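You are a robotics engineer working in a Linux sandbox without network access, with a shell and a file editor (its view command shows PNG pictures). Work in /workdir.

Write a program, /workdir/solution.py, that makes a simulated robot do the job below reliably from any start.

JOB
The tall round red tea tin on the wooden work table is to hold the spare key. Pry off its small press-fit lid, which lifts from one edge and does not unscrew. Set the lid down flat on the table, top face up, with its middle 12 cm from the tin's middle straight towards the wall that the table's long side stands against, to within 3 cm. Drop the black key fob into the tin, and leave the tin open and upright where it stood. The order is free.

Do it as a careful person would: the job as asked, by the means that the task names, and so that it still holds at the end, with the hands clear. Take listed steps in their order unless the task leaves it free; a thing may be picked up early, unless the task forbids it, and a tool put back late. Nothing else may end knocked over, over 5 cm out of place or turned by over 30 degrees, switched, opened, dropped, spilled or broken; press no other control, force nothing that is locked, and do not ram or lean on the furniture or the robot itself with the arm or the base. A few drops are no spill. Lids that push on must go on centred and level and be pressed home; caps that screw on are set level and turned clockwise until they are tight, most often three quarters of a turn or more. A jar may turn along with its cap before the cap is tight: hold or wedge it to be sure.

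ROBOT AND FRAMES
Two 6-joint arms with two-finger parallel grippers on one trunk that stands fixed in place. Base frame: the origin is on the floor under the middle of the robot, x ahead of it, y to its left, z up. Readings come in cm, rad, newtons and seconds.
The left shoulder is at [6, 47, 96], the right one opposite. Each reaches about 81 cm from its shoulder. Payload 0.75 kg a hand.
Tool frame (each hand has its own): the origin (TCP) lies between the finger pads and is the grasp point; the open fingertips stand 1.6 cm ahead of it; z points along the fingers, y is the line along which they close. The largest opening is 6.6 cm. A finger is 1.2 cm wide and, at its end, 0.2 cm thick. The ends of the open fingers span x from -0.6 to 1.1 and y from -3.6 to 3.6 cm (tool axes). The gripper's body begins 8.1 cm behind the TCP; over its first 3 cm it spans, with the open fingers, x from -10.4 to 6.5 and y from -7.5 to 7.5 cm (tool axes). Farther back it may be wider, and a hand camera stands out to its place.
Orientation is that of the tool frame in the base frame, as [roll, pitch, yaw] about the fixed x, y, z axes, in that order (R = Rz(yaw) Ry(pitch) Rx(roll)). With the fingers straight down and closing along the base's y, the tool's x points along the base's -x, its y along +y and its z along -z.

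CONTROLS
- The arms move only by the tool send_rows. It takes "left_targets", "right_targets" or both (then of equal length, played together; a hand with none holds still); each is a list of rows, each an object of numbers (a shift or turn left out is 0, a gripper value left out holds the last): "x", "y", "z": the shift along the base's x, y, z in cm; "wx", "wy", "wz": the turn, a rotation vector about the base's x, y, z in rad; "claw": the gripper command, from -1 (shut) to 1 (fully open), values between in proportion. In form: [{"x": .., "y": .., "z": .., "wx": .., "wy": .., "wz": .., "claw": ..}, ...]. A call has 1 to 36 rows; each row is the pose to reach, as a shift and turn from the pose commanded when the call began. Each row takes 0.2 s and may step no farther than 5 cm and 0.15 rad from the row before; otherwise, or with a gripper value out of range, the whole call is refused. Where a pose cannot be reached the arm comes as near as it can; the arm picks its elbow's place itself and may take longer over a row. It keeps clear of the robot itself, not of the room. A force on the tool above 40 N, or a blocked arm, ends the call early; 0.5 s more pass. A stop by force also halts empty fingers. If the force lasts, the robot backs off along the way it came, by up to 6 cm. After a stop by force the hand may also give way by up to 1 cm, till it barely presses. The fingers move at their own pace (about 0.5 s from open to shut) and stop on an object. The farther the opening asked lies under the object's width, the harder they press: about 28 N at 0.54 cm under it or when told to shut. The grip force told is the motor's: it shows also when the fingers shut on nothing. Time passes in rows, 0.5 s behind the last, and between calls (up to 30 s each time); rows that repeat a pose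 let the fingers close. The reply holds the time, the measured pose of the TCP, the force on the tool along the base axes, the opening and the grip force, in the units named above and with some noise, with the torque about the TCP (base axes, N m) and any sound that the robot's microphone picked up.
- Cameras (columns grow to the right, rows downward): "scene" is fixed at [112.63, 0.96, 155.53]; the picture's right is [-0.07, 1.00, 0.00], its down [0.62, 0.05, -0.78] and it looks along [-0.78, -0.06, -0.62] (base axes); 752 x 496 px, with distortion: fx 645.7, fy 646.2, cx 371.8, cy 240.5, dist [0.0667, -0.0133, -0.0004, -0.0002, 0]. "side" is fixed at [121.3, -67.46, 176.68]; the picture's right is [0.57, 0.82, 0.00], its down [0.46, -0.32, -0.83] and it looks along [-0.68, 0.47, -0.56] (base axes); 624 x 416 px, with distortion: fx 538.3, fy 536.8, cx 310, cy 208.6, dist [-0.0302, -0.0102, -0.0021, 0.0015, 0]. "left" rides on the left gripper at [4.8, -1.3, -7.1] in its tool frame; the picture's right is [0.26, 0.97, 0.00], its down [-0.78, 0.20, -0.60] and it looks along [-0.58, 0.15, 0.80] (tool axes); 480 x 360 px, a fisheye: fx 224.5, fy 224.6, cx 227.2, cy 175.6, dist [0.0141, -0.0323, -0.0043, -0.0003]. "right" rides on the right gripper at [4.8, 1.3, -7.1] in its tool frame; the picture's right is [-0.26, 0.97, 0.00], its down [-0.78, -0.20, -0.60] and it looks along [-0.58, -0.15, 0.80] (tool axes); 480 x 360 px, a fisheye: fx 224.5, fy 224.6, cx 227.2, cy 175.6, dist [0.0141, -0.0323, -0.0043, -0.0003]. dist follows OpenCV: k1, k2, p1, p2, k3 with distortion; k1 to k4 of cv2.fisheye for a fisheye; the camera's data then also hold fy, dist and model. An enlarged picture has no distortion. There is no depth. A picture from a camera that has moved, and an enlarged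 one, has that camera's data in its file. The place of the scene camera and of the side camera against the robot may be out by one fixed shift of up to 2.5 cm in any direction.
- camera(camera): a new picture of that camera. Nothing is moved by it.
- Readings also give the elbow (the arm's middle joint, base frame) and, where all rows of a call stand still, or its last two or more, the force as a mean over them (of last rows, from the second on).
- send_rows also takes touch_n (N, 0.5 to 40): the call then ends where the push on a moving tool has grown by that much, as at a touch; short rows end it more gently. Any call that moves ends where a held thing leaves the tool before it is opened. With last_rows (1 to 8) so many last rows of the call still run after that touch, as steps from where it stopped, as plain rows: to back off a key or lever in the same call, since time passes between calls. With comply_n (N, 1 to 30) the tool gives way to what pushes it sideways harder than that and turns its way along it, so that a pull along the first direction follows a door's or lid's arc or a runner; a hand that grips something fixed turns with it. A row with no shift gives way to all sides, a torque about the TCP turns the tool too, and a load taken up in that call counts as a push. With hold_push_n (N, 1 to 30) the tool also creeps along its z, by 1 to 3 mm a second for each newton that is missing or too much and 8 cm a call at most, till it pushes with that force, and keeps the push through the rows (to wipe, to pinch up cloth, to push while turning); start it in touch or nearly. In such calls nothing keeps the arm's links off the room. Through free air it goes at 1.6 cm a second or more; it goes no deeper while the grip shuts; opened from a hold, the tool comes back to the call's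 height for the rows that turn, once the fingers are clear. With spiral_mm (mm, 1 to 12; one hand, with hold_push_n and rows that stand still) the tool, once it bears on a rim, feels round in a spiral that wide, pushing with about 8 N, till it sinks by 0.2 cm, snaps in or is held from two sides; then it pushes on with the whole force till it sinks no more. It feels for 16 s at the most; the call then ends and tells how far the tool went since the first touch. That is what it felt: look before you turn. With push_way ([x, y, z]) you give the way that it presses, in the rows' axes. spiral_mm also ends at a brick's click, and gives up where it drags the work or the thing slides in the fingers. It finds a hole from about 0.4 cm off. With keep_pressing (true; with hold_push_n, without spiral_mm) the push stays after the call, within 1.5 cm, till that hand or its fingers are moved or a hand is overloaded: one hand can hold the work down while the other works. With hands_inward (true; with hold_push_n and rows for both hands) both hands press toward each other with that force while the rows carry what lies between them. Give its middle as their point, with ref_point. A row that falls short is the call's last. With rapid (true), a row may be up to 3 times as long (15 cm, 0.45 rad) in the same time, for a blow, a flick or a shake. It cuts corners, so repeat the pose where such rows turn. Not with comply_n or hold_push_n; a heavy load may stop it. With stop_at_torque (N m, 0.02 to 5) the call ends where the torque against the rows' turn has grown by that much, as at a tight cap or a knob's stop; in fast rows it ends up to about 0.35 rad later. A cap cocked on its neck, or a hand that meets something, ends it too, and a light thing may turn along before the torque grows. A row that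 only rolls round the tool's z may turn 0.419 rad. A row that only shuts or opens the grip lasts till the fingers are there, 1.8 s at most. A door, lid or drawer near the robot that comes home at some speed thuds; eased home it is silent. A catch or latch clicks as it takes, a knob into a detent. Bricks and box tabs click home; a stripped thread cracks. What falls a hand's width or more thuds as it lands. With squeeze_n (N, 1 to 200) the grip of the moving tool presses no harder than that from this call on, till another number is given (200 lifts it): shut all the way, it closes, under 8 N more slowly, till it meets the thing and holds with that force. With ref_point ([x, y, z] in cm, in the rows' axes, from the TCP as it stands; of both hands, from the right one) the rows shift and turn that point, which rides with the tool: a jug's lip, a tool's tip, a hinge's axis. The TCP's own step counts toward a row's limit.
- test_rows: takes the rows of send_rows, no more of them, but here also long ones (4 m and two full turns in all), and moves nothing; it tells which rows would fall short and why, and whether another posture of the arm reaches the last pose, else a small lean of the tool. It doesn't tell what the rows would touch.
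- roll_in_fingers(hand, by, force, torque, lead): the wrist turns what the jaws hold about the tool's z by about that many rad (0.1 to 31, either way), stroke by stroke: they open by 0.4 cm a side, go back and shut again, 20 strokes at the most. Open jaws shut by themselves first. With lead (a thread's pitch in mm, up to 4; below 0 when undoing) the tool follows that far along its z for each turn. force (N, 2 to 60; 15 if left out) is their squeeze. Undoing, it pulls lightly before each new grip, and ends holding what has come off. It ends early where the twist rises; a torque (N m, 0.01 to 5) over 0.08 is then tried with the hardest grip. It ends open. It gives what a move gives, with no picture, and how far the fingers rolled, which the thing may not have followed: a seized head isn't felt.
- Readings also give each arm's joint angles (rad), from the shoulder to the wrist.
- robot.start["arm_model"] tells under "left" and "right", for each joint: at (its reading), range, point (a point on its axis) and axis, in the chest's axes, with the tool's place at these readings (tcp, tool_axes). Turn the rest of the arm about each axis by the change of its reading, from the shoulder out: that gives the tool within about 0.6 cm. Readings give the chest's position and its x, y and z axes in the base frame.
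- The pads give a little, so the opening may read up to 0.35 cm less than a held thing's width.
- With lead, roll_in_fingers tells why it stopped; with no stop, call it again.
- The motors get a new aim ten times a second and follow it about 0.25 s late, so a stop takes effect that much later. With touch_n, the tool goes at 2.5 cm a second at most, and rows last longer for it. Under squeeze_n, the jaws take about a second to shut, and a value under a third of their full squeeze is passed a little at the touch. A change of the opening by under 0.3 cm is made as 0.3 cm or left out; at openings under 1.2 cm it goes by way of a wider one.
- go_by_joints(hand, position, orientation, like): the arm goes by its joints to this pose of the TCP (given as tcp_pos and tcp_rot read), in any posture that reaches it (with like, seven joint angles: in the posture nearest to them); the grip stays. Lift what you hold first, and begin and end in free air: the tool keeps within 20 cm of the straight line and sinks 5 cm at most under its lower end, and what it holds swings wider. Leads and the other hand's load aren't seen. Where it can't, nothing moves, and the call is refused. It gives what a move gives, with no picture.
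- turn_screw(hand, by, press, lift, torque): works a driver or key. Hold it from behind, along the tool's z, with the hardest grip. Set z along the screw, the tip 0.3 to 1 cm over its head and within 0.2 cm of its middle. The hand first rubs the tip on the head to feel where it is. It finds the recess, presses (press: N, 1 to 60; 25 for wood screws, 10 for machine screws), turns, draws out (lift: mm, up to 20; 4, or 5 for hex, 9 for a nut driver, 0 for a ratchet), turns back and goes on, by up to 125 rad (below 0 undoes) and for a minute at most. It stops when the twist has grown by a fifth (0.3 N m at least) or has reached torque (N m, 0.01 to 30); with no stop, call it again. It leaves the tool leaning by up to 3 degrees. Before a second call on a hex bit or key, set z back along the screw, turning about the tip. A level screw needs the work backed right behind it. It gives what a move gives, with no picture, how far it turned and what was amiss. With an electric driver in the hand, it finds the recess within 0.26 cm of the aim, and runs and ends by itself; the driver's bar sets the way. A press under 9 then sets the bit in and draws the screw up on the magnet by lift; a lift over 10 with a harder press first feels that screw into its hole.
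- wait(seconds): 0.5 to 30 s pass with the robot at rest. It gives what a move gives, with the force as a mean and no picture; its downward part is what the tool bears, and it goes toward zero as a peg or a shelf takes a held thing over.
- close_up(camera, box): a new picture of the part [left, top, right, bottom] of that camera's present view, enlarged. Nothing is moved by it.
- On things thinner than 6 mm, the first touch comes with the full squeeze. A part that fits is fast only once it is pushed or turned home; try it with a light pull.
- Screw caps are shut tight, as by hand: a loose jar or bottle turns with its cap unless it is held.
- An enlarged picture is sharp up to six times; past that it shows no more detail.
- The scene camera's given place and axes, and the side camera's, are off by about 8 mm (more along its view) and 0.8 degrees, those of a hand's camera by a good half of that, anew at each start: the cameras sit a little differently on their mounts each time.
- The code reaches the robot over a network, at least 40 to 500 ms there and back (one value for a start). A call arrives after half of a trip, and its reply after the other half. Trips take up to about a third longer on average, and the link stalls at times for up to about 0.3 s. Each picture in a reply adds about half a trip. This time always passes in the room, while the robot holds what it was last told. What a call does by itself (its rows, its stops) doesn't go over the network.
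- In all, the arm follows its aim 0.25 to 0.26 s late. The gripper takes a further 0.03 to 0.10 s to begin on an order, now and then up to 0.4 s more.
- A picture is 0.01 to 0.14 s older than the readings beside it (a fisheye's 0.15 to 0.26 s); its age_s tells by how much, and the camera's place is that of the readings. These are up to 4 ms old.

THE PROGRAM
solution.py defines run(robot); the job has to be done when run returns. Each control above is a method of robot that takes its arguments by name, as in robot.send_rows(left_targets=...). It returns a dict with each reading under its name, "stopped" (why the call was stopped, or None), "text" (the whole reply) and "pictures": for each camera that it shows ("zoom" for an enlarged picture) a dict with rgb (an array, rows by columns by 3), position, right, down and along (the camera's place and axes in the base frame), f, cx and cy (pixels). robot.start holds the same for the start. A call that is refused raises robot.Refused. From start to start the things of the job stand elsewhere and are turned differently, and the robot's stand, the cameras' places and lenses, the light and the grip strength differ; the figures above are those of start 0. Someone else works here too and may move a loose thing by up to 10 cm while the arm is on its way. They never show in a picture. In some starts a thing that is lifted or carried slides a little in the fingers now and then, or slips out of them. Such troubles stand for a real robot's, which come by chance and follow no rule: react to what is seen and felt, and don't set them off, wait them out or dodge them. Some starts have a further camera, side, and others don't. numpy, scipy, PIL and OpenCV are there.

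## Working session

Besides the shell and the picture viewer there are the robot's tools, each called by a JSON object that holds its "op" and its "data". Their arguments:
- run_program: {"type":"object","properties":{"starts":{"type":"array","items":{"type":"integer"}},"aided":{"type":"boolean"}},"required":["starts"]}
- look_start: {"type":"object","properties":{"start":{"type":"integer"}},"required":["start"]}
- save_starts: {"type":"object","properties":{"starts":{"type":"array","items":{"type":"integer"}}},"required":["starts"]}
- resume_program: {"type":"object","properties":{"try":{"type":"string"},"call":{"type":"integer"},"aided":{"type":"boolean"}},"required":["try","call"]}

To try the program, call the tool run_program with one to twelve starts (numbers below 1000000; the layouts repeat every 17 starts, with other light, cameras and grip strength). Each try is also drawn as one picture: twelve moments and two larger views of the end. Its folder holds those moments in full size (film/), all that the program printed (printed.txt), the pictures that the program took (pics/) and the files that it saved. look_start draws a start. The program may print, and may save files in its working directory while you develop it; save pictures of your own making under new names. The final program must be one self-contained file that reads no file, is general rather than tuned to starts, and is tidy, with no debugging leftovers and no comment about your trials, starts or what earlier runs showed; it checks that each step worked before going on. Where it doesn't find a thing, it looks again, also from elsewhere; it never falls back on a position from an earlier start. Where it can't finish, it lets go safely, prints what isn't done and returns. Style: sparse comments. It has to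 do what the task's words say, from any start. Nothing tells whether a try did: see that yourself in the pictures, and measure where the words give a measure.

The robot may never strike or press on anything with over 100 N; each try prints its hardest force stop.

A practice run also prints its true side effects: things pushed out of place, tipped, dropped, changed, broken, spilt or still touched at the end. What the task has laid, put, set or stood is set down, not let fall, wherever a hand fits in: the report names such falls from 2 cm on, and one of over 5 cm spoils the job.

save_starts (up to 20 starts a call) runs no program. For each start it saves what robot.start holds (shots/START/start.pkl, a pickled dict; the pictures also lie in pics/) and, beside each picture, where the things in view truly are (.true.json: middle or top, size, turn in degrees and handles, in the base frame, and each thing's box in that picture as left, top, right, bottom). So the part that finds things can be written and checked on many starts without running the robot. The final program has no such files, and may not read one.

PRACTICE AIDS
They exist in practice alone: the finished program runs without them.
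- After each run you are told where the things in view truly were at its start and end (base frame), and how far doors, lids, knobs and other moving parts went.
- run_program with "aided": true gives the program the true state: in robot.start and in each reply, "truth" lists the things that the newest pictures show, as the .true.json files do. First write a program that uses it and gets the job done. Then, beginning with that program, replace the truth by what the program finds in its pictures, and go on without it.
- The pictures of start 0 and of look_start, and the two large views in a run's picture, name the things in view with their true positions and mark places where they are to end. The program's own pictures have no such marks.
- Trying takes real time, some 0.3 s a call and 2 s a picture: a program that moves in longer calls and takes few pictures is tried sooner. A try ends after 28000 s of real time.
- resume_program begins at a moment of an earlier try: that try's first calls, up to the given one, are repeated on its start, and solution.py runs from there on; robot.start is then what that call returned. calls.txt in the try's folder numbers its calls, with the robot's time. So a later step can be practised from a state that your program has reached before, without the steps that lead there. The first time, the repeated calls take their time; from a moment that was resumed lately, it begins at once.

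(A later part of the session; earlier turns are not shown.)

View /workdir/pics/t.png

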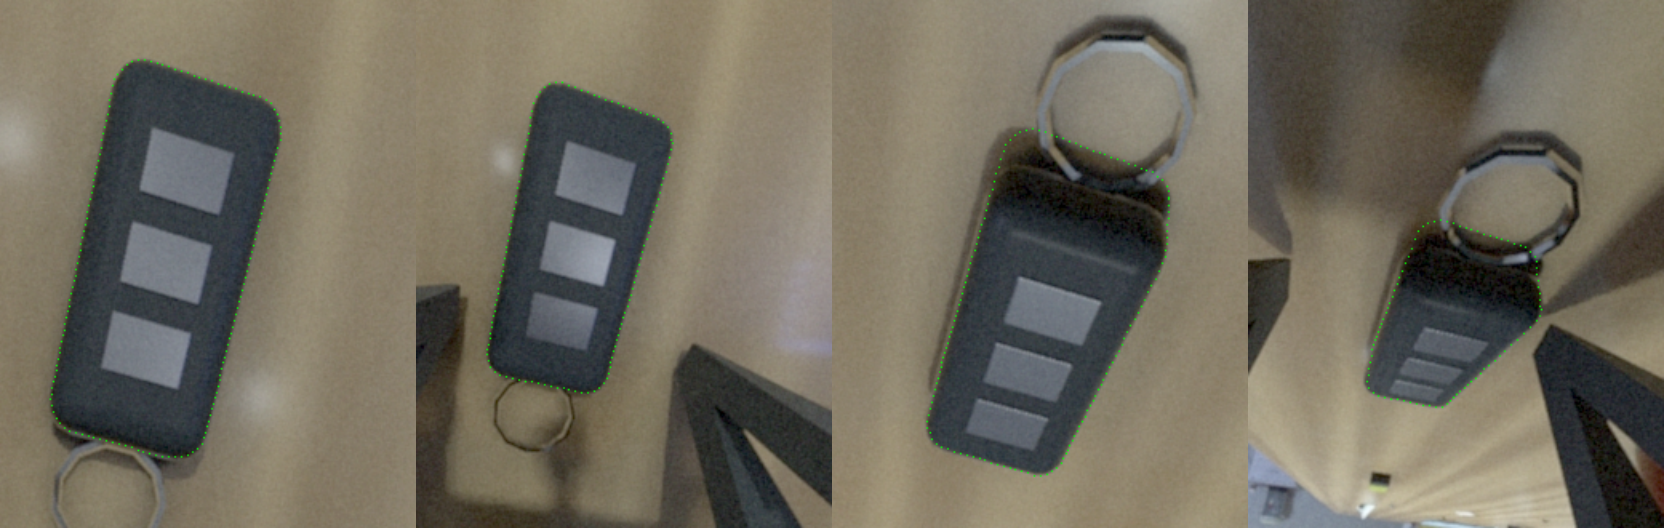

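```bash
cd /workdir; ls -la . dev runs | head -100; cat dev/p_kin.py dev/p_const.py dev/p_room.py
```

```text
.:
total 48
drwxr-xr-x  7 agent agent  4096 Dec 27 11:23 .
drwxr-xr-x 22 root  root   4096 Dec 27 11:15 ..
drwxr-xr-x  2 agent agent  4096 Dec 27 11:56 dev
-rw-r--r--  1 agent agent  1057 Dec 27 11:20 ov.py
drwxr-xr-x  2 agent agent  4096 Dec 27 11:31 pics
drwxr-xr-x 11 agent agent  4096 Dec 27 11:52 runs
drwxr-xr-x 19 agent agent  4096 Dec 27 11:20 shots
-rw-r--r--  1 agent agent 15187 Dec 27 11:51 solution.py
drwxr-xr-x  3 agent agent  4096 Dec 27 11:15 start0

dev:
total 116
drwxr-xr-x 2 agent agent  4096 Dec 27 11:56 .
drwxr-xr-x 7 agent agent  4096 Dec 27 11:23 ..
-rw-r--r-- 1 agent agent  1681 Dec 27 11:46 cal_f.py
-rw-r--r-- 1 agent agent  1544 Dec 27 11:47 cal_f2.py
-rw-r--r-- 1 agent agent  2546 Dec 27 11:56 cal_k.py
-rw-r--r-- 1 agent agent  3718 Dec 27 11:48 cal_t.py
-rw-r--r-- 1 agent agent  1021 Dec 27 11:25 e1.py
-rw-r--r-- 1 agent agent   607 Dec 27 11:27 e2.py
-rw-r--r-- 1 agent agent  1409 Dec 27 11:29 e3.py
-rw-r--r-- 1 agent agent   878 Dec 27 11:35 e4.py
-rw-r--r-- 1 agent agent  1441 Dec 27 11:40 e5.py
-rw-r--r-- 1 agent agent  2412 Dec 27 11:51 e6.py
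-rw-r--r-- 1 agent agent  1300 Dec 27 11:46 fit0.py
-rw-r--r-- 1 agent agent   935 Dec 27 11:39 kin.py
-rw-r--r-- 1 agent agent  2323 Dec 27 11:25 lib0.py
-rw-r--r-- 1 agent agent  3761 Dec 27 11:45 m0.py
-rw-r--r-- 1 agent agent 12775 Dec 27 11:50 m1.py
-rw-r--r-- 1 agent agent   875 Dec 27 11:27 mont.py
-rw-r--r-- 1 agent agent  7298 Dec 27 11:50 p_arm.py
-rw-r--r-- 1 agent agent  3806 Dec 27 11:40 p_arm0.py
-rw-r--r-- 1 agent agent  1634 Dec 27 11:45 p_cam.py
-rw-r--r-- 1 agent agent   154 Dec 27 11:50 p_const.py
-rw-r--r-- 1 agent agent  2124 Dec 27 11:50 p_kin.py
-rw-r--r-- 1 agent agent  1565 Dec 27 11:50 p_room.py
-rw-r--r-- 1 agent agent  1672 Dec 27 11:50 reach.py

runs:
total 44
drwxr-xr-x 11 agent agent 4096 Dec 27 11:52 .
drwxr-xr-x  7 agent agent 4096 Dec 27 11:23 ..
drwxr-xr-x  3 agent agent 4096 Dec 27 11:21 002_start16
drwxr-xr-x  4 agent agent 4096 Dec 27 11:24 003_start2
drwxr-xr-x  4 agent agent 4096 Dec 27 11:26 004_start2
drwxr-xr-x  4 agent agent 4096 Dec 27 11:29 005_start2
drwxr-xr-x  4 agent agent 4096 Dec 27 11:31 006_start2
drwxr-xr-x  4 agent agent 4096 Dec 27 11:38 007_start2
drwxr-xr-x  4 agent agent 4096 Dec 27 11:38 007_start5
drwxr-xr-x  4 agent agent 4096 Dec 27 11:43 008_start5
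drwxr-xr-x  4 agent agent 4096 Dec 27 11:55 009_start2
import cv2
import numpy as np
from scipy import ndimage
from scipy.optimize import least_squares
from scipy.spatial.transform import Rotation

UP = np.array([0.0, 0.0, 1.0])
UPPER_ARM, FOREARM, HAND, ELBOW_BEND = 30.594, 30.0, 20.0, np.arctan2(6, 30)


def unit(v):
    v = np.asarray(v, float)
    return v / np.linalg.norm(v, axis=-1, keepdims=True)


def turn(vector):
    return Rotation.from_rotvec(vector).as_matrix()


def turn_between(start, end):
    return Rotation.from_matrix(end @ start.T).as_rotvec()


def rot_y(a):
    c, s = np.cos(a), np.sin(a)
    return np.array([[c, 0, s], [0, 1, 0], [-s, 0, c]])


def rot_z(a):
    c, s = np.cos(a), np.sin(a)
    return np.array([[c, -s, 0], [s, c, 0], [0, 0, 1]])


def leaning(azimuth, lean, flipped=False):
    """Tool axes with the fingers leaning from straight down towards the azimuth and closing level.
    The hand camera is under the fingers, or over them if flipped."""
    return rot_z(azimuth) @ rot_y(np.pi - lean) @ rot_z(np.pi * flipped)


def forward(q, shoulder):
    """TCP, tool axes and elbow for the joint angles q."""
    elbow = shoulder + UPPER_ARM * (rot_z(q[0]) @ rot_y(q[1] + ELBOW_BEND))[:, 2]
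    forearm = rot_z(q[0]) @ rot_y(q[1] + q[2])
    axes = forearm @ rot_z(q[3]) @ rot_y(q[4]) @ rot_z(q[5])
    return elbow + FOREARM * forearm[:, 2] + HAND * axes[:, 2], axes, elbow


def inverse(p, axes, shoulder):
    """Joint angles with the elbow up and the wrist bent forwards, as near to the pose as the arm reaches."""
    w = p - HAND * axes[:, 2] - shoulder
    d = np.clip(np.linalg.norm(w), 5, UPPER_ARM + FOREARM - 0.02)
    lift = np.arccos((UPPER_ARM ** 2 + d * d - FOREARM ** 2) / (2 * UPPER_ARM * d))
    fold = np.pi - np.arccos((UPPER_ARM ** 2 + FOREARM ** 2 - d * d) / (2 * UPPER_ARM * FOREARM))
    q0 = np.arctan2(w[1], w[0])
    q1 = np.arctan2(np.hypot(w[0], w[1]), w[2]) - lift - ELBOW_BEND
    q2 = fold + ELBOW_BEND
    m = (rot_z(q0) @ rot_y(q1 + q2)).T @ axes
    return np.array([q0, q1, q2, np.arctan2(m[1, 2], m[0, 2]), np.arccos(np.clip(m[2, 2], -1, 1)),
                     np.arctan2(m[2, 1], -m[2, 0])])


ROW_KEYS = ("x", "y", "z", "wx", "wy", "wz")
OPEN = 6.6
PLATFORM_FRONT, PLATFORM_TOP = 16.0, 83.5
TABLE_TOP = 78.0


class Trouble(Exception):
    pass


def hand_balls(opening):
    """Balls (x, y, z, radius) that cover a hand, in tool axes; the first eight are the fingers."""
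    finger = [(0.45, 0.1, 1.05, 0.55), (0.3, 0.6, -0.6, 1.1), (0.2, 1.2, -2.8, 1.9), (0.2, 1.6, -5.5, 2.6)]
    balls = [(x, side * (y + opening / 2), z, r) for x, y, z, r in finger for side in (-1, 1)]
    balls += [(0, y, -9.3, 3.0) for y in (-5.5, -2.75, 0, 2.75, 5.5)]
    balls += [(5.0, y, -8.3, 1.9) for y in (-1.3, 1.3)]
    balls += [(-4.5, 0, -11.5, 2.5), (-8.3, -1, -11.3, 2.9), (-8.3, 1, -11.3, 2.9)]
    balls += [(0, 0, z, 3.8) for z in (-13.5, -17, -20.5)]
    return np.array(balls)


class Room:
    """What the arms have to keep clear of."""

    def __init__(self, table):
        self.table = table
        self.wall = None
        self.posts = {}

    def gaps(self, centres, radii, ignore=()):
        """Each ball's distance from the nearest obstacle."""
        x, z = centres[:, 0], centres[:, 2]
        gaps = [z - self.table, np.hypot(np.maximum(x - PLATFORM_FRONT, 0), np.maximum(z - PLATFORM_TOP, 0)) - 1]
        if self.wall is not None:
            gaps.append(self.wall[1] - centres @ self.wall[0])
        for name, (places, radius, height) in self.posts.items():
            if name not in ignore and len(places):
                side = np.linalg.norm(centres[:, None, :2] - np.atleast_2d(places)[:, :2], axis=2).min(1) - radius
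                above = z - self.table - height
                gaps.append(np.hypot(np.maximum(side, 0), np.maximum(above, 0)))
        return np.min(gaps, axis=0) - radii
```

```bash
cd /workdir; cat dev/p_arm.py dev/p_cam.py dev/fit0.py
```

```text
class Arm:
    """One arm. Its joints have dead play from friction, which every command makes up for."""

    def __init__(self, robot, hand, room):
        self.robot, self.hand, self.room = robot, hand, room
        self.shoulder = np.add(robot.start["arm_model"][hand]["point"][1], robot.start["chest position"])
        self.other = None
        self.load = np.zeros((0, 4))
        self.unit_play = np.array([2.0, 13.0, 7.0, 3.0, 3.0, 3.5]) * 1e-3
        self.lag, self.side = np.zeros(6), np.zeros(6)
        self.sounds = ""
        self.read(robot.start)

    def read(self, reply):
        self.p = np.array(reply[self.hand + "_tcp_pos"], float)
        self.axes = Rotation.from_euler("xyz", reply[self.hand + "_tcp_rot"]).as_matrix()
        self.opening = reply[self.hand + "_opening"]
        self.q = inverse(self.p, self.axes, self.shoulder)
        self.sounds += " ".join(line for line in reply["text"].split("\n") if line.startswith("heard"))

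    def balls(self, q, opening=None):
        p, axes, elbow = forward(q, self.shoulder)
        hand = np.r_[hand_balls(self.opening if opening is None else opening), self.load]
        forearm = np.linspace(p - HAND * axes[:, 2], elbow, 7)[1:]
        return np.r_[p + hand[:, :3] @ axes.T, forearm], np.r_[hand[:, 3], [3.5] * 6]

    def clearance(self, q, handling=None):
        """Least distance from anything; the fingers and their load may come near what they are handling."""
        centres, radii = self.balls(q, OPEN if handling else None)
        gaps = self.room.gaps(centres, radii)
        if handling:
            near = np.r_[0:8, len(radii) - 6 - len(self.load):len(radii) - 6]
            gaps[near] = self.room.gaps(centres[near] + 2 * UP, radii[near], ignore=[handling])
        others, other_radii = self.other.balls(self.other.q)
        between = np.linalg.norm(centres[:, None] - others, axis=2) - radii[:, None] - other_radii
        return min(gaps.min(), between.min() - 2)

    def strain(self, p, axes, handling=None):
        """How near a pose is to the arm's limits and to obstacles; infinite if it can't be taken."""
        reach = np.linalg.norm(p - HAND * axes[:, 2] - self.shoulder)
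        q = inverse(p, axes, self.shoulder)
        slack = np.array([(59.6 - reach) / 4.5, (reach - 20) / 8, (1.19 - q[1]) / 0.15, (2.85 - abs(q[3])) / 0.6,
                          (q[4] - 0.3) / 0.45, (2.12 - q[4]) / 0.25, (2.85 - abs(q[5])) / 0.5, 1])
        if slack.min() > 0:
            slack[-1] = (self.clearance(q, handling) - 0.8) / 2.5
        return 3 * (np.maximum(1 - slack, 0) ** 2).sum() if slack.min() > 0 else np.inf

    def play_factor(self, q):
        p, _, elbow = forward(q, self.shoulder)
        lever = np.linalg.norm((p + elbow - 2 * self.shoulder)[:2])
        return np.array([1, np.clip(0.25 + lever / 85, 0.55, 1.4), 1, 1, 1, 1])

    def follow(self, path, free=True, **options):
        """Runs through a list of joint angles; False if the robot stopped on the way."""
        for first in range(0, len(path), 36):
            part = path[first:first + 36]
            start, lag, last, rows = self.q, self.lag, self.q, []
            p0, axes0, _ = forward(start + lag, self.shoulder)
            for q in part:
                way = np.sign(q - last) * (np.abs(q - last) > 1.5e-3)
                lag = np.where(way == 0, lag, way * np.maximum(self.unit_play * self.play_factor(q), way * lag))
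                last = np.where(way == 0, last, q)
                p, axes, _ = forward(q + lag, self.shoulder)
                rows.append(dict(zip(ROW_KEYS, np.r_[p - p0, turn_between(axes0, axes)].tolist())))
            reply = self.robot.send_rows(**{self.hand + "_targets": rows}, **options)
            self.read(reply)
            if reply["stopped"]:
                self.lag, self.side = np.zeros(6), np.zeros(6)
                return False
            self.note_play(lag + part[-1] - self.q, self.q - start, lag, free and len(path) <= 3)
        return True

    def note_play(self, lag, moved, aimed, learn):
        factor = self.play_factor(self.q)
        play = self.unit_play * factor
        sliding = np.abs(moved) > 3e-3
        way = np.sign(aimed)
        if learn:
            seen = np.where(sliding & (way * self.side < 0) & (way * moved > 0), 0.46 * (play + way * lag), play)
            self.unit_play = np.clip(0.5 * (play + seen) / factor, 1e-3, [0.006, 0.03, 0.018, 0.008, 0.008, 0.008])
            play = self.unit_play * factor
        self.side = np.where(sliding, way, self.side)
        self.lag = np.where(sliding, way * play, np.clip(lag, -2.2 * play - 2e-3, 2.2 * play + 2e-3))

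    def line(self, p, axes=None, step=1.2, **options):
        w = np.zeros(3) if axes is None else turn_between(self.axes, axes)
        n = int(max(np.linalg.norm(p - self.p) / step, np.linalg.norm(w) / 0.06)) + 1
        return self.follow([inverse(self.p + (p - self.p) * k / n, turn(w * k / n) @ self.axes, self.shoulder)
                            for k in range(1, n + 1)], **options)

    def settle(self, p, axes, within=0.12):
        for _ in range(7):
            if np.linalg.norm(p - self.p) < within and np.linalg.norm(turn_between(self.axes, axes)) < 0.02:
                return True
            if not self.line(p, axes):
                break
        return np.linalg.norm(p - self.p) < within + 0.3

    def sweep(self, start, end):
        """Joint angles from start to end in steps that make rows of a calm pace."""
        probe = [forward(q, self.shoulder) for q in np.linspace(start, end, 7)]
        n = max(max(np.linalg.norm(b[0] - a[0]) / 2.4, np.linalg.norm(turn_between(a[1], b[1])) / 0.09)
                for a, b in zip(probe, probe[1:]))
        return list(np.linspace(start, end, int(max(6 * n, np.abs(end - start).max() / 0.1)) + 2)[1:])

    def travel(self, p, axes):
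        """Goes to a pose through free air, by way of a detour if the direct way is not clear."""
        goal = inverse(p, axes, self.shoulder)
        ends = [(forward(q, self.shoulder)[0], self.clearance(q) - 0.4) for q in (self.q, goal)]

        def clear(q):
            at = forward(q, self.shoulder)[0]
            return self.clearance(q) > min(4.0, *(gap + 0.25 * np.linalg.norm(at - end) for end, gap in ends))

        rng = np.random.default_rng(0)
        for attempt in range(150):
            stops = [self.q, goal]
            if attempt:
                scatter = rng.normal(size=(2, 3)) * min(attempt / 5, 8) + UP * rng.uniform(2, 22, (2, 1))
                stops[1:1] = [inverse(a + shift, b, self.shoulder)
                              for (a, b), shift in zip([(self.p, self.axes), (p, axes)], scatter)]
                if not all(np.isfinite(self.strain(*forward(q, self.shoulder)[:2])) for q in stops[1:3]):
                    continue
            path = [q for a, b in zip(stops, stops[1:]) for q in self.sweep(a, b)]
            if all(clear(q) for q in path):
                if not self.follow(path):
                    raise Trouble(f"the {self.hand} arm was stopped on its way")
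                return self.settle(p, axes, within=0.6)
        raise Trouble(f"the {self.hand} arm has no clear way")

    def grip(self, claw):
        self.read(self.robot.send_rows(**{self.hand + "_targets": [{"claw": claw}] * 3}))


class View:
    """A picture with its camera model."""

    def __init__(self, picture):
        self.rgb = np.asarray(picture["rgb"], np.float32)
        self.origin = np.array(picture["position"], float)
        self.axes = np.column_stack([picture["right"], picture["down"], picture["along"]])
        self.focal = np.array([picture["f"], picture.get("fy", picture["f"])], float)
        self.centre = np.array([picture["cx"], picture["cy"]], float)
        self.model, self.dist = picture.get("model"), picture.get("dist")
        self.size = np.array(self.rgb.shape[1::-1])

    def project(self, points):
        c = (np.asarray(points, float) - self.origin) @ self.axes
        depth = np.maximum(c[..., 2:], 1e-3)
        xy = c[..., :2] / depth
        r2 = np.minimum((xy ** 2).sum(-1, keepdims=True), 1e6)
        if self.model == "fisheye":
            r = np.sqrt(r2) + 1e-9
            a = np.arctan(r)
            xy = xy / np.linalg.norm(xy + 1e-12, axis=-1, keepdims=True) * a * np.polyval([*self.dist[::-1], 1], a * a)
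        elif self.model:
            k1, k2, p1, p2, k3 = self.dist
            r2 = np.minimum(r2, 1.5)
            mixed = 2 * (xy @ [p2, p1])[..., None]
            xy = xy * (np.polyval([k3, k2, k1, 1], r2) + mixed) + r2 * [p2, p1]
        return np.where(c[..., 2:] > 0.5, xy * self.focal + self.centre, -1e4)

    def inside(self, uv, margin=1):
        return ((uv >= margin) & (uv <= self.size - 1 - margin)).all(-1)


def sample(image, uv):
    flat = uv.reshape(-1, 2)
    return ndimage.map_coordinates(image, [flat[:, 1], flat[:, 0]], order=1, mode="nearest").reshape(uv.shape[:-1])


from m0 import *
def blur(im,s): return cv2.GaussianBlur(im,(0,0),s)
def redness(rgb):
    r,g,b=np.moveaxis(blur(rgb,1.0),-1,0)
    return np.minimum(r-g,r-2*g+b)/(r+12)
def darkness(rgb):
    return -0.4*np.log(blur(rgb,1.0)[...,:2].mean(-1)+15)
def hull_edge(view,pts,w=None,spacing=5):
    uv=view.project(pts).astype(np.float32)
    idx=cv2.convexHull(uv,returnPoints=False)[:,0]
    nxt=np.roll(idx,-1); d=uv[nxt]-uv[idx]; L=np.linalg.norm(d,axis=1)+1e-9
    cum=np.r_[0,np.cumsum(L)]
    s=np.arange(0,cum[-1],max(spacing,cum[-1]/400)); k=np.searchsorted(cum,s,side='right')-1; t=(s-cum[k])/L[k]
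    n=np.c_[d[k,1],-d[k,0]]/L[k,None]
    return idx[k],nxt[k],t,n,uv[idx]
def search(view,score,uv,n,reach):
    s=np.arange(-reach-1,reach+1.1,0.5)
    at=uv[:,None]+s[None,:,None]*n[:,None]
    tang=np.c_[-n[:,1],n[:,0]][:,None]
    prof=sum(sample(score,at+k*tang) for k in (-1.5,0,1.5))/3
    drop=prof[:,:-4]-prof[:,4:]; s=s[2:-2]
    k=np.argmax(drop*(1-0.5*(s/reach)**2),1); st=drop[np.arange(len(k)),k]
    off=s[k]
    f=np.arange(-3,3.1,.5)
    at=uv[:,None]+(off[:,None]+f)[...,None]*n[:,None]
    c=np.stack([sum(sample(view.rgb[...,j],at+k*tang) for k in (-1.5,0,1.5)) for j in range(3)],-1)
    g=((c[:,2:]-c[:,:-2])**2).sum(-1)
    return off+(g*f[1:-1]).sum(1)/(g.sum(1)+1e-9),st
```

```bash
cd /workdir; cat dev/cal_f2.py dev/cal_t.py dev/cal_k.py dev/e6.py dev/mont.py
```

```text
from fit0 import *
import pickle
np.set_printoptions(precision=2,suppress=True,linewidth=200)
FE=np.array([[[-2.33,.525,-3.5],[-.496,0,1.31]],[[-.496,0,1.31],[.481,0,1.31]],[[.481,.167,1.31],[1.113,1.72,-2]]])
def fpts(opening,FE=FE):
    t=np.linspace(.05,.95,14)[:,None]
    X=np.concatenate([a+t*(b-a) for a,b in FE]); T=np.repeat(FE[:,1]-FE[:,0],14,0)
    X=X+[0,opening/2,0]
    return np.r_[X,X*[1,-1,1]],np.r_[T,-T*[1,-1,1]]
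def cal(v,p,R,opening):
    X,T=fpts(opening); sc=darkness(v.rgb)
    W=p+X@R.T
    d=v.project(W+.01*T@R.T)-v.project(W); n=unit(np.c_[d[:,1],-d[:,0]])
    g=np.arange(-1.2,1.21,.15); G=np.stack(np.meshgrid(g,g,g),-1).reshape(-1,3)
    uv=v.project(W[None]-(G@R.T)[:,None])
    s=np.minimum(sample(sc,uv-2.5*n)-sample(sc,uv+2.5*n),.3).mean(1)
    c=G[np.argmax(s)]
    for reach in (4,3):
        uv=v.project(W-R@c); off,st=search(v,sc,uv,n,reach); ok=(st>.06)&v.inside(uv,4); m=uv+off[:,None]*n
        r=least_squares(lambda c:((v.project(W-R@c)-m)*n).sum(1)[ok],c,loss='cauchy',f_scale=.6); c=r.x
    return c,s.max(),np.median(np.abs(r.fun)),ok.mean()
if __name__=='__main__':
  C={'left':[],'right':[]}
  for st in range(17):
    d=pickle.load(open(f'../shots/{st}/start.pkl','rb'))
    o=[]
    for h in C:
        v=View(d['pictures'][h]); p=np.array(d[h+'_tcp_pos']); R=Rotation.from_euler('xyz',d[h+'_tcp_rot']).as_matrix()
        c,s,med,ok=cal(v,p,R,d[h+'_opening']); C[h].append(c); o+=[(v.origin-p)@R,c,np.array([s,med,ok])]
    print(st,*o)
  for h in C: print(h,np.mean(C[h],0),np.std(C[h],0))
from fit0 import *
import pickle,json
from PIL import Image
np.set_printoptions(precision=2,suppress=True,linewidth=200)
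def load(f):
    d=json.load(open(f+'.json')); d['rgb']=np.array(Image.open(f+'.png').convert('RGB')); return d
D={d['tag']:d for d in pickle.load(open('../runs/008_start5/data.pkl','rb'))}
V=[(View(load('../runs/003_start2/pics/002_zoom')),[42.1,12.1,78],1),(View(load('../runs/006_start2/pics/036_zoom')),[42.5,12.6,78],0),
   (View(D['tinside_z']['pic']),[52.7,9.2,78],1),(View(load('../runs/006_start2/pics/050_zoom')),[42.5,12.6,78],0),(View(load('../runs/003_start2/pics/001_zoom')),[42.1,12.1,78],1)]
A=np.linspace(0,2*np.pi,64,endpoint=False)
def rev(prof): return np.concatenate([np.c_[r*np.cos(A),r*np.sin(A),z+0*A] for r,z in prof])
def parts(P,closed):
    r0,r1,z1,r2,r3,ro,zo,ri,zi,rn,zl=P
    return [rev([(r0,0),(r1,z1),(r2,15.2),(r3,16.0),(ro,zo)]),rev([(2.7,zl),(2.7,19.0)] if closed else [(rn,16.6),(rn,18.6)]),rev([(ro,zo)]),rev([(2.7,zl) if closed else (ri,zi)])]
P=np.array([3.9,4.4,13.8,4.1,3.55,3.05,16.35,2.72,16.6,2.5,16.8])
X=np.array([np.r_[p,0,0] for v,p,c in V],float)
def W(P,x,c): 
    R=turn([x[3],x[4],0]); return [(q-[0,0,17])@R.T+[0,0,17]+x[:3] for q in parts(P,c)]
def inpoly(h,uv): return np.array([cv2.pointPolygonTest(h.reshape(-1,1,2),(float(a),float(b)),True)>-2 for a,b in uv])
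def samples(v,P,x,c):
    w=W(P,x,c); H=[hull_edge(v,w[k],spacing=4) for k in (0,1)]; out=[]
    for k in (0,1):
        i,j,t,n,h=H[k]; Y=w[k][i]+t[:,None]*(w[k][j]-w[k][i]); uv=v.project(Y)
        ok=v.inside(uv,5)&~inpoly(H[1-k][4],uv)&(Y[:,2]>x[2]+8)
        out.append((k,i[ok],j[ok],t[ok],n[ok]))
    for k,sg in ((2,-1),(3,1)):
        i,j,t,n,h=hull_edge(v,w[k],spacing=4); Y=w[k][i]+t[:,None]*(w[k][j]-w[k][i])
        ok=(unit((Y-w[k].mean(0))[:,:2])@unit((v.origin-w[k].mean(0))[:2])>.15)&v.inside(v.project(Y),5)
        out.append((k,i[ok],j[ok],t[ok],sg*n[ok]))
    return out
SC=[redness(v.rgb) for v,_,_ in V]
for m,(v,p,c) in enumerate(V):
    w=W(P,X[m],c); S=samples(v,P,X[m],c); Y=np.concatenate([w[k][i]+t[:,None]*(w[k][j]-w[k][i]) for k,i,j,t,n in S]); n=np.concatenate([s[4] for s in S])
    g=np.arange(-3,3.1,.1); G=np.stack(np.meshgrid(g,g,[-1,0,1]),-1).reshape(-1,3)@v.axes.T
    uv=v.project(Y[None,::3]+G[:,None]); n=n[::3]
    s=np.clip(sample(SC[m],uv-3*n)-sample(SC[m],uv+3*n),-.3,.3).mean(1); X[m,:3]+=G[s.argmax()]; print(G[s.argmax()],s.max())
X0=X.copy();P0=P.copy()
for reach in (10,7,5,4,3,3):
    obs=[]
    for m,(v,p,c) in enumerate(V):
        w=W(P,X[m],c)
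        for k,i,j,t,n in samples(v,P,X[m],c):
            if not len(i): continue
            uv=v.project(w[k][i]+t[:,None]*(w[k][j]-w[k][i])); off,st=search(v,SC[m],uv,n,reach); ok=st>.08
            obs.append((m,k,i[ok],j[ok],t[ok],n[ok],(uv+off[:,None]*n)[ok]))
    def res(x):
        Q=x[:11];Xs=x[11:].reshape(-1,5); ws=[W(Q,Xs[m],V[m][2]) for m in range(len(V))]
        return np.concatenate([((V[m][0].project(ws[m][k][i]+t[:,None]*(ws[m][k][j]-ws[m][k][i]))-uv)*n).sum(1) for m,k,i,j,t,n,uv in obs]+[(Q-P0)*2,(Xs[:,3:]*[[300],[300],[30],[30],[300]]).ravel()])
    s=least_squares(res,np.r_[P,X.ravel()],loss='soft_l1',f_scale=.7); P=s.x[:11];X=s.x[11:].reshape(-1,5)
    print(P,np.median(np.abs(s.fun)),np.percentile(np.abs(s.fun),90))
print(X)
ims=[]
for m in (0,1,3):
    v,p,c=V[m]; im=(255*(v.rgb[:,:,::-1]/255.)**.6).astype(np.uint8).copy(); w=W(P,X[m],c)
    for k,i,j,t,n in samples(v,P,X[m],c):
        for u in v.project(w[k][i]+t[:,None]*(w[k][j]-w[k][i])): im[int(round(u[1])),int(round(u[0]))]=(0,255,0)
    ims.append(cv2.resize(im[:340,[30,80,100][len(ims)]:[500,550,450][len(ims)]],None,fx=1.4,fy=1.4))
cv2.imwrite('../pics/t.png',np.hstack(ims))
from fit0 import *
import pickle
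np.set_printoptions(precision=2,suppress=True,linewidth=200)
D={d['tag']:d for d in pickle.load(open('../runs/009_start2/data.pkl','rb'))}
tags=['True_off10','True_off4','True_off0','False_off10','False_off4','False_off0']
V=[View(D[t]['pic']) for t in tags]
def box(P):
    L,rc,re,T=P
    pts=[]
    for a in np.radians(np.arange(0,360,15)+7.5):
        for e in np.radians([-90,-65,-40,-15,15,40,65,90]):
            r=rc-re+re*np.cos(e)
            pts.append([np.sign(np.cos(a))*(L-rc)+r*np.cos(a),np.sign(np.sin(a))*(1.7-rc)+r*np.sin(a),np.sign(e)*(T-re)+re*np.sin(e)])
    return np.array(pts)
P=np.array([3.45,.55,.4,.72])
X=[]
for t in tags:
    f=[x for x in D[t]['truth'] if x['name']=='key fob'][0]; y=np.radians(f['yaw'])
    X.append(np.r_[np.array(f['centre'])-1.25*np.array([np.cos(y),np.sin(y),0]),0,0,y])
X=np.array(X)
def W(P,x): return box(P)@(turn([x[3],x[4],0])@rot_z(x[5])).T+x[:3]
SC=[darkness(v.rgb) for v in V]
for m,v in enumerate(V):
    best=(-9,)
    for dy in (-.1,-.05,0,.05,.1):
        w=W(P,X[m]+[0,0,0,0,0,dy]); i,j,t,n,h=hull_edge(v,w,spacing=10); Y=w[i]+t[:,None]*(w[j]-w[i])
        g=np.arange(-3,3.1,.12); G=np.stack(np.meshgrid(g,g,[-1.5,-.75,0,.75,1.5]),-1).reshape(-1,3)@v.axes.T
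        uv=v.project(Y[None]+G[:,None]); s=np.clip(sample(SC[m],uv-4*n)-sample(SC[m],uv+4*n),-.3,.3).mean(1)
        best=max(best,(s.max(),dy,tuple(G[s.argmax()])))
    X[m,:3]+=best[2]; X[m,5]+=best[1]
P0=P.copy()
for reach in (10,7,5,4,3,3):
    obs=[]
    for m,v in enumerate(V):
        w=W(P,X[m]); i,j,t,n,h=hull_edge(v,w,spacing=4); uv=v.project(w[i]+t[:,None]*(w[j]-w[i]))
        off,st=search(v,SC[m],uv,n,reach); ok=st>.06
        obs.append((m,i[ok],j[ok],t[ok],n[ok],(uv+off[:,None]*n)[ok]))
    def res(x):
        Q=x[:4];Xs=x[4:].reshape(-1,6); ws=[W(Q,q) for q in Xs]
        return np.concatenate([((V[m].project(ws[m][i]+t[:,None]*(ws[m][j]-ws[m][i]))-uv)*n).sum(1) for m,i,j,t,n,uv in obs]+[(Q-P0)*2,(Xs[:,3:5]*20).ravel()])
    s=least_squares(res,np.r_[P,X.ravel()],loss='soft_l1',f_scale=.7); P=s.x[:4];X=s.x[4:].reshape(-1,6)
    print(P,np.median(np.abs(s.fun)),np.percentile(np.abs(s.fun),90))
print(X)
ims=[]
for m in (0,2,3,5):
    v=V[m]; im=(255*(v.rgb[:,:,::-1]/255.)**.6).astype(np.uint8).copy(); w=W(P,X[m]); i,j,t,n,h=hull_edge(v,w,spacing=4)
    for u in v.project(w[i]+t[:,None]*(w[j]-w[i])): im[int(round(u[1])),int(round(u[0]))]=(0,255,0)
    ims.append(cv2.resize(im[70:400,140:400],None,fx=1.6,fy=1.6))
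cv2.imwrite('../pics/t.png',np.hstack(ims))
def truth(rep,name):
    for t in rep['truth']:
        if t['name']==name: return t
import pickle,time
def run(robot):
    room=Room(78.); L,Rr=Arm(robot,'left',room),Arm(robot,'right',room); L.other,Rr.other=Rr,L; a=L; D=[]
    r=robot.camera(camera='scene')
    tin=np.array(truth(r,'round red tea caddy')['centre']); tin[2]=78
    room.posts['tin']=([tin],4.4,19)
    fish=View(robot.camera(camera='left')['pictures']['left']); mount=(a.axes.T@(fish.origin-a.p),a.axes.T@fish.axes)
    def look(tag,P,rad):
        fish.origin=a.p+a.axes@mount[0]; fish.axes=a.axes@mount[1]
        uv=fish.project(P); h=225*rad/np.linalg.norm(P-fish.origin)
        box=np.clip(np.r_[uv-h,uv+h],0,[480,360,480,360]).astype(int).tolist()
        r=robot.close_up(camera='left',box=box)
        D.append(dict(tag=tag,pic=r['pictures']['zoom'],p=a.p,R=a.axes,open=a.opening,truth=r.get('truth')))
        print(tag,box,a.p,a.opening,truth(r,'key fob'),np.round(a.unit_play*1e3,1),a.sounds)
    for fl,ph in ((True,.35),(False,.45)):
        f=truth(robot.camera(camera='scene'),'key fob'); fob=np.array(f['centre']); fob[2]=78; yaw=np.radians(f['yaw'])
        c=[]
        for az in (yaw,yaw+np.pi):
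            R=leaning(az,ph,fl); low=1.55*np.cos(ph)+(0.05 if fl else .93)*np.sin(ph)
            p=fob-(R@[.45,0,1])*[1,1,0]+[0,0,low+.35]-.5*np.array([np.cos(az),np.sin(az),0])
            c.append((a.strain(p,R,'fob'),p,R))
        s,p,R=min(c,key=lambda x:x[0]); print(s)
        for d in (10,4,0):
            if d==10: a.travel(p-d*R[:,2],R)
            else: a.settle(p-d*R[:,2],R)
            look(f'{fl}_off{d}',fob+[0,0,.8],6.5)
        a.grip(-1); look(f'{fl}_shut',fob+[0,0,.8],6)
        a.line(p+[0,0,6]); look(f'{fl}_lift',a.p,6)
        a.load=np.array([[0,0,1,4.]])
        _,az=min((a.strain(tin+[0,0,21]-Q@[.45,0,1],Q,'tin')+a.strain(tin+[0,0,28]-Q@[.45,0,1],Q,'tin'),az) for az in np.arange(-3.1,3.1,.2) for Q in [leaning(az,np.pi/2-ph,not fl)])
        Q=leaning(az,np.pi/2-ph,not fl)
        a.travel(tin+[0,0,31]-Q@[.45,0,1],Q); look(f'{fl}_h31',tin+[0,0,23],9)
        a.settle(tin+[0,0,26]-Q@[.45,0,1],Q); look(f'{fl}_h26',tin+[0,0,21],7)
        D.append(dict(tag=f'{fl}_fish',pic=robot.camera(camera='left')['pictures']['left']))
        a.line(a.p+[0,0,5])
        a.travel(p+[0,0,8],R); a.settle(p,R); a.grip(1); a.load=np.zeros((0,4)); a.line(p-8*R[:,2])
    pickle.dump(D,open('data.pkl','wb'))
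import cv2,glob,sys,numpy as np,os
def mont(files,out,cols=3,scale=1.0,gamma=1.0):
    ims=[]
    for f in files:
        im=cv2.imread(f)
        if gamma!=1: im=(255*(im/255.)**gamma).astype(np.uint8)
        im=cv2.resize(im,None,fx=scale,fy=scale,interpolation=cv2.INTER_AREA if scale<1 else cv2.INTER_CUBIC)
        cv2.putText(im,os.path.basename(f)[:-4],(4,14),0,.5,(0,255,255),1); ims.append(im)
    h=max(i.shape[0] for i in ims);w=max(i.shape[1] for i in ims)
    ims=[cv2.copyMakeBorder(i,0,h-i.shape[0],0,w-i.shape[1],0) for i in ims]
    cols=min(cols,len(ims))
    while len(ims)%cols: ims.append(ims[0]*0)
    cv2.imwrite(out,np.vstack([np.hstack(ims[i:i+cols]) for i in range(0,len(ims),cols)]))
if __name__=='__main__':
    cols,scale,gamma=int(sys.argv[1]),float(sys.argv[2]),float(sys.argv[3])
    mont(sys.argv[4:],'/workdir/pics/t.png',cols,scale,gamma)
```

```bash
cd /workdir; ls shots/0 shots/0/pics | head -30; python3 dev/mont.py 3 0.6 1.0 $(for i in 0 1 2 3 4 5 6 7 8; do ls shots/$i/pics/*scene.png; done); cp pics/t.png pics/a.png; python3 dev/mont.py 3 0.6 1.0 $(for i in 9 10 11 12 13 14 15 16; do ls shots/$i/pics/*scene.png; done); cp pics/t.png pics/b.png
```

```text
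shots/0:
pics
start.pkl

shots/0/pics:
000_left.json
000_left.png
000_left.true.json
000_right.json
000_right.png
000_right.true.json
000_scene.json
000_scene.png
000_scene.true.json
000_side.json
000_side.png
000_side.true.json
```

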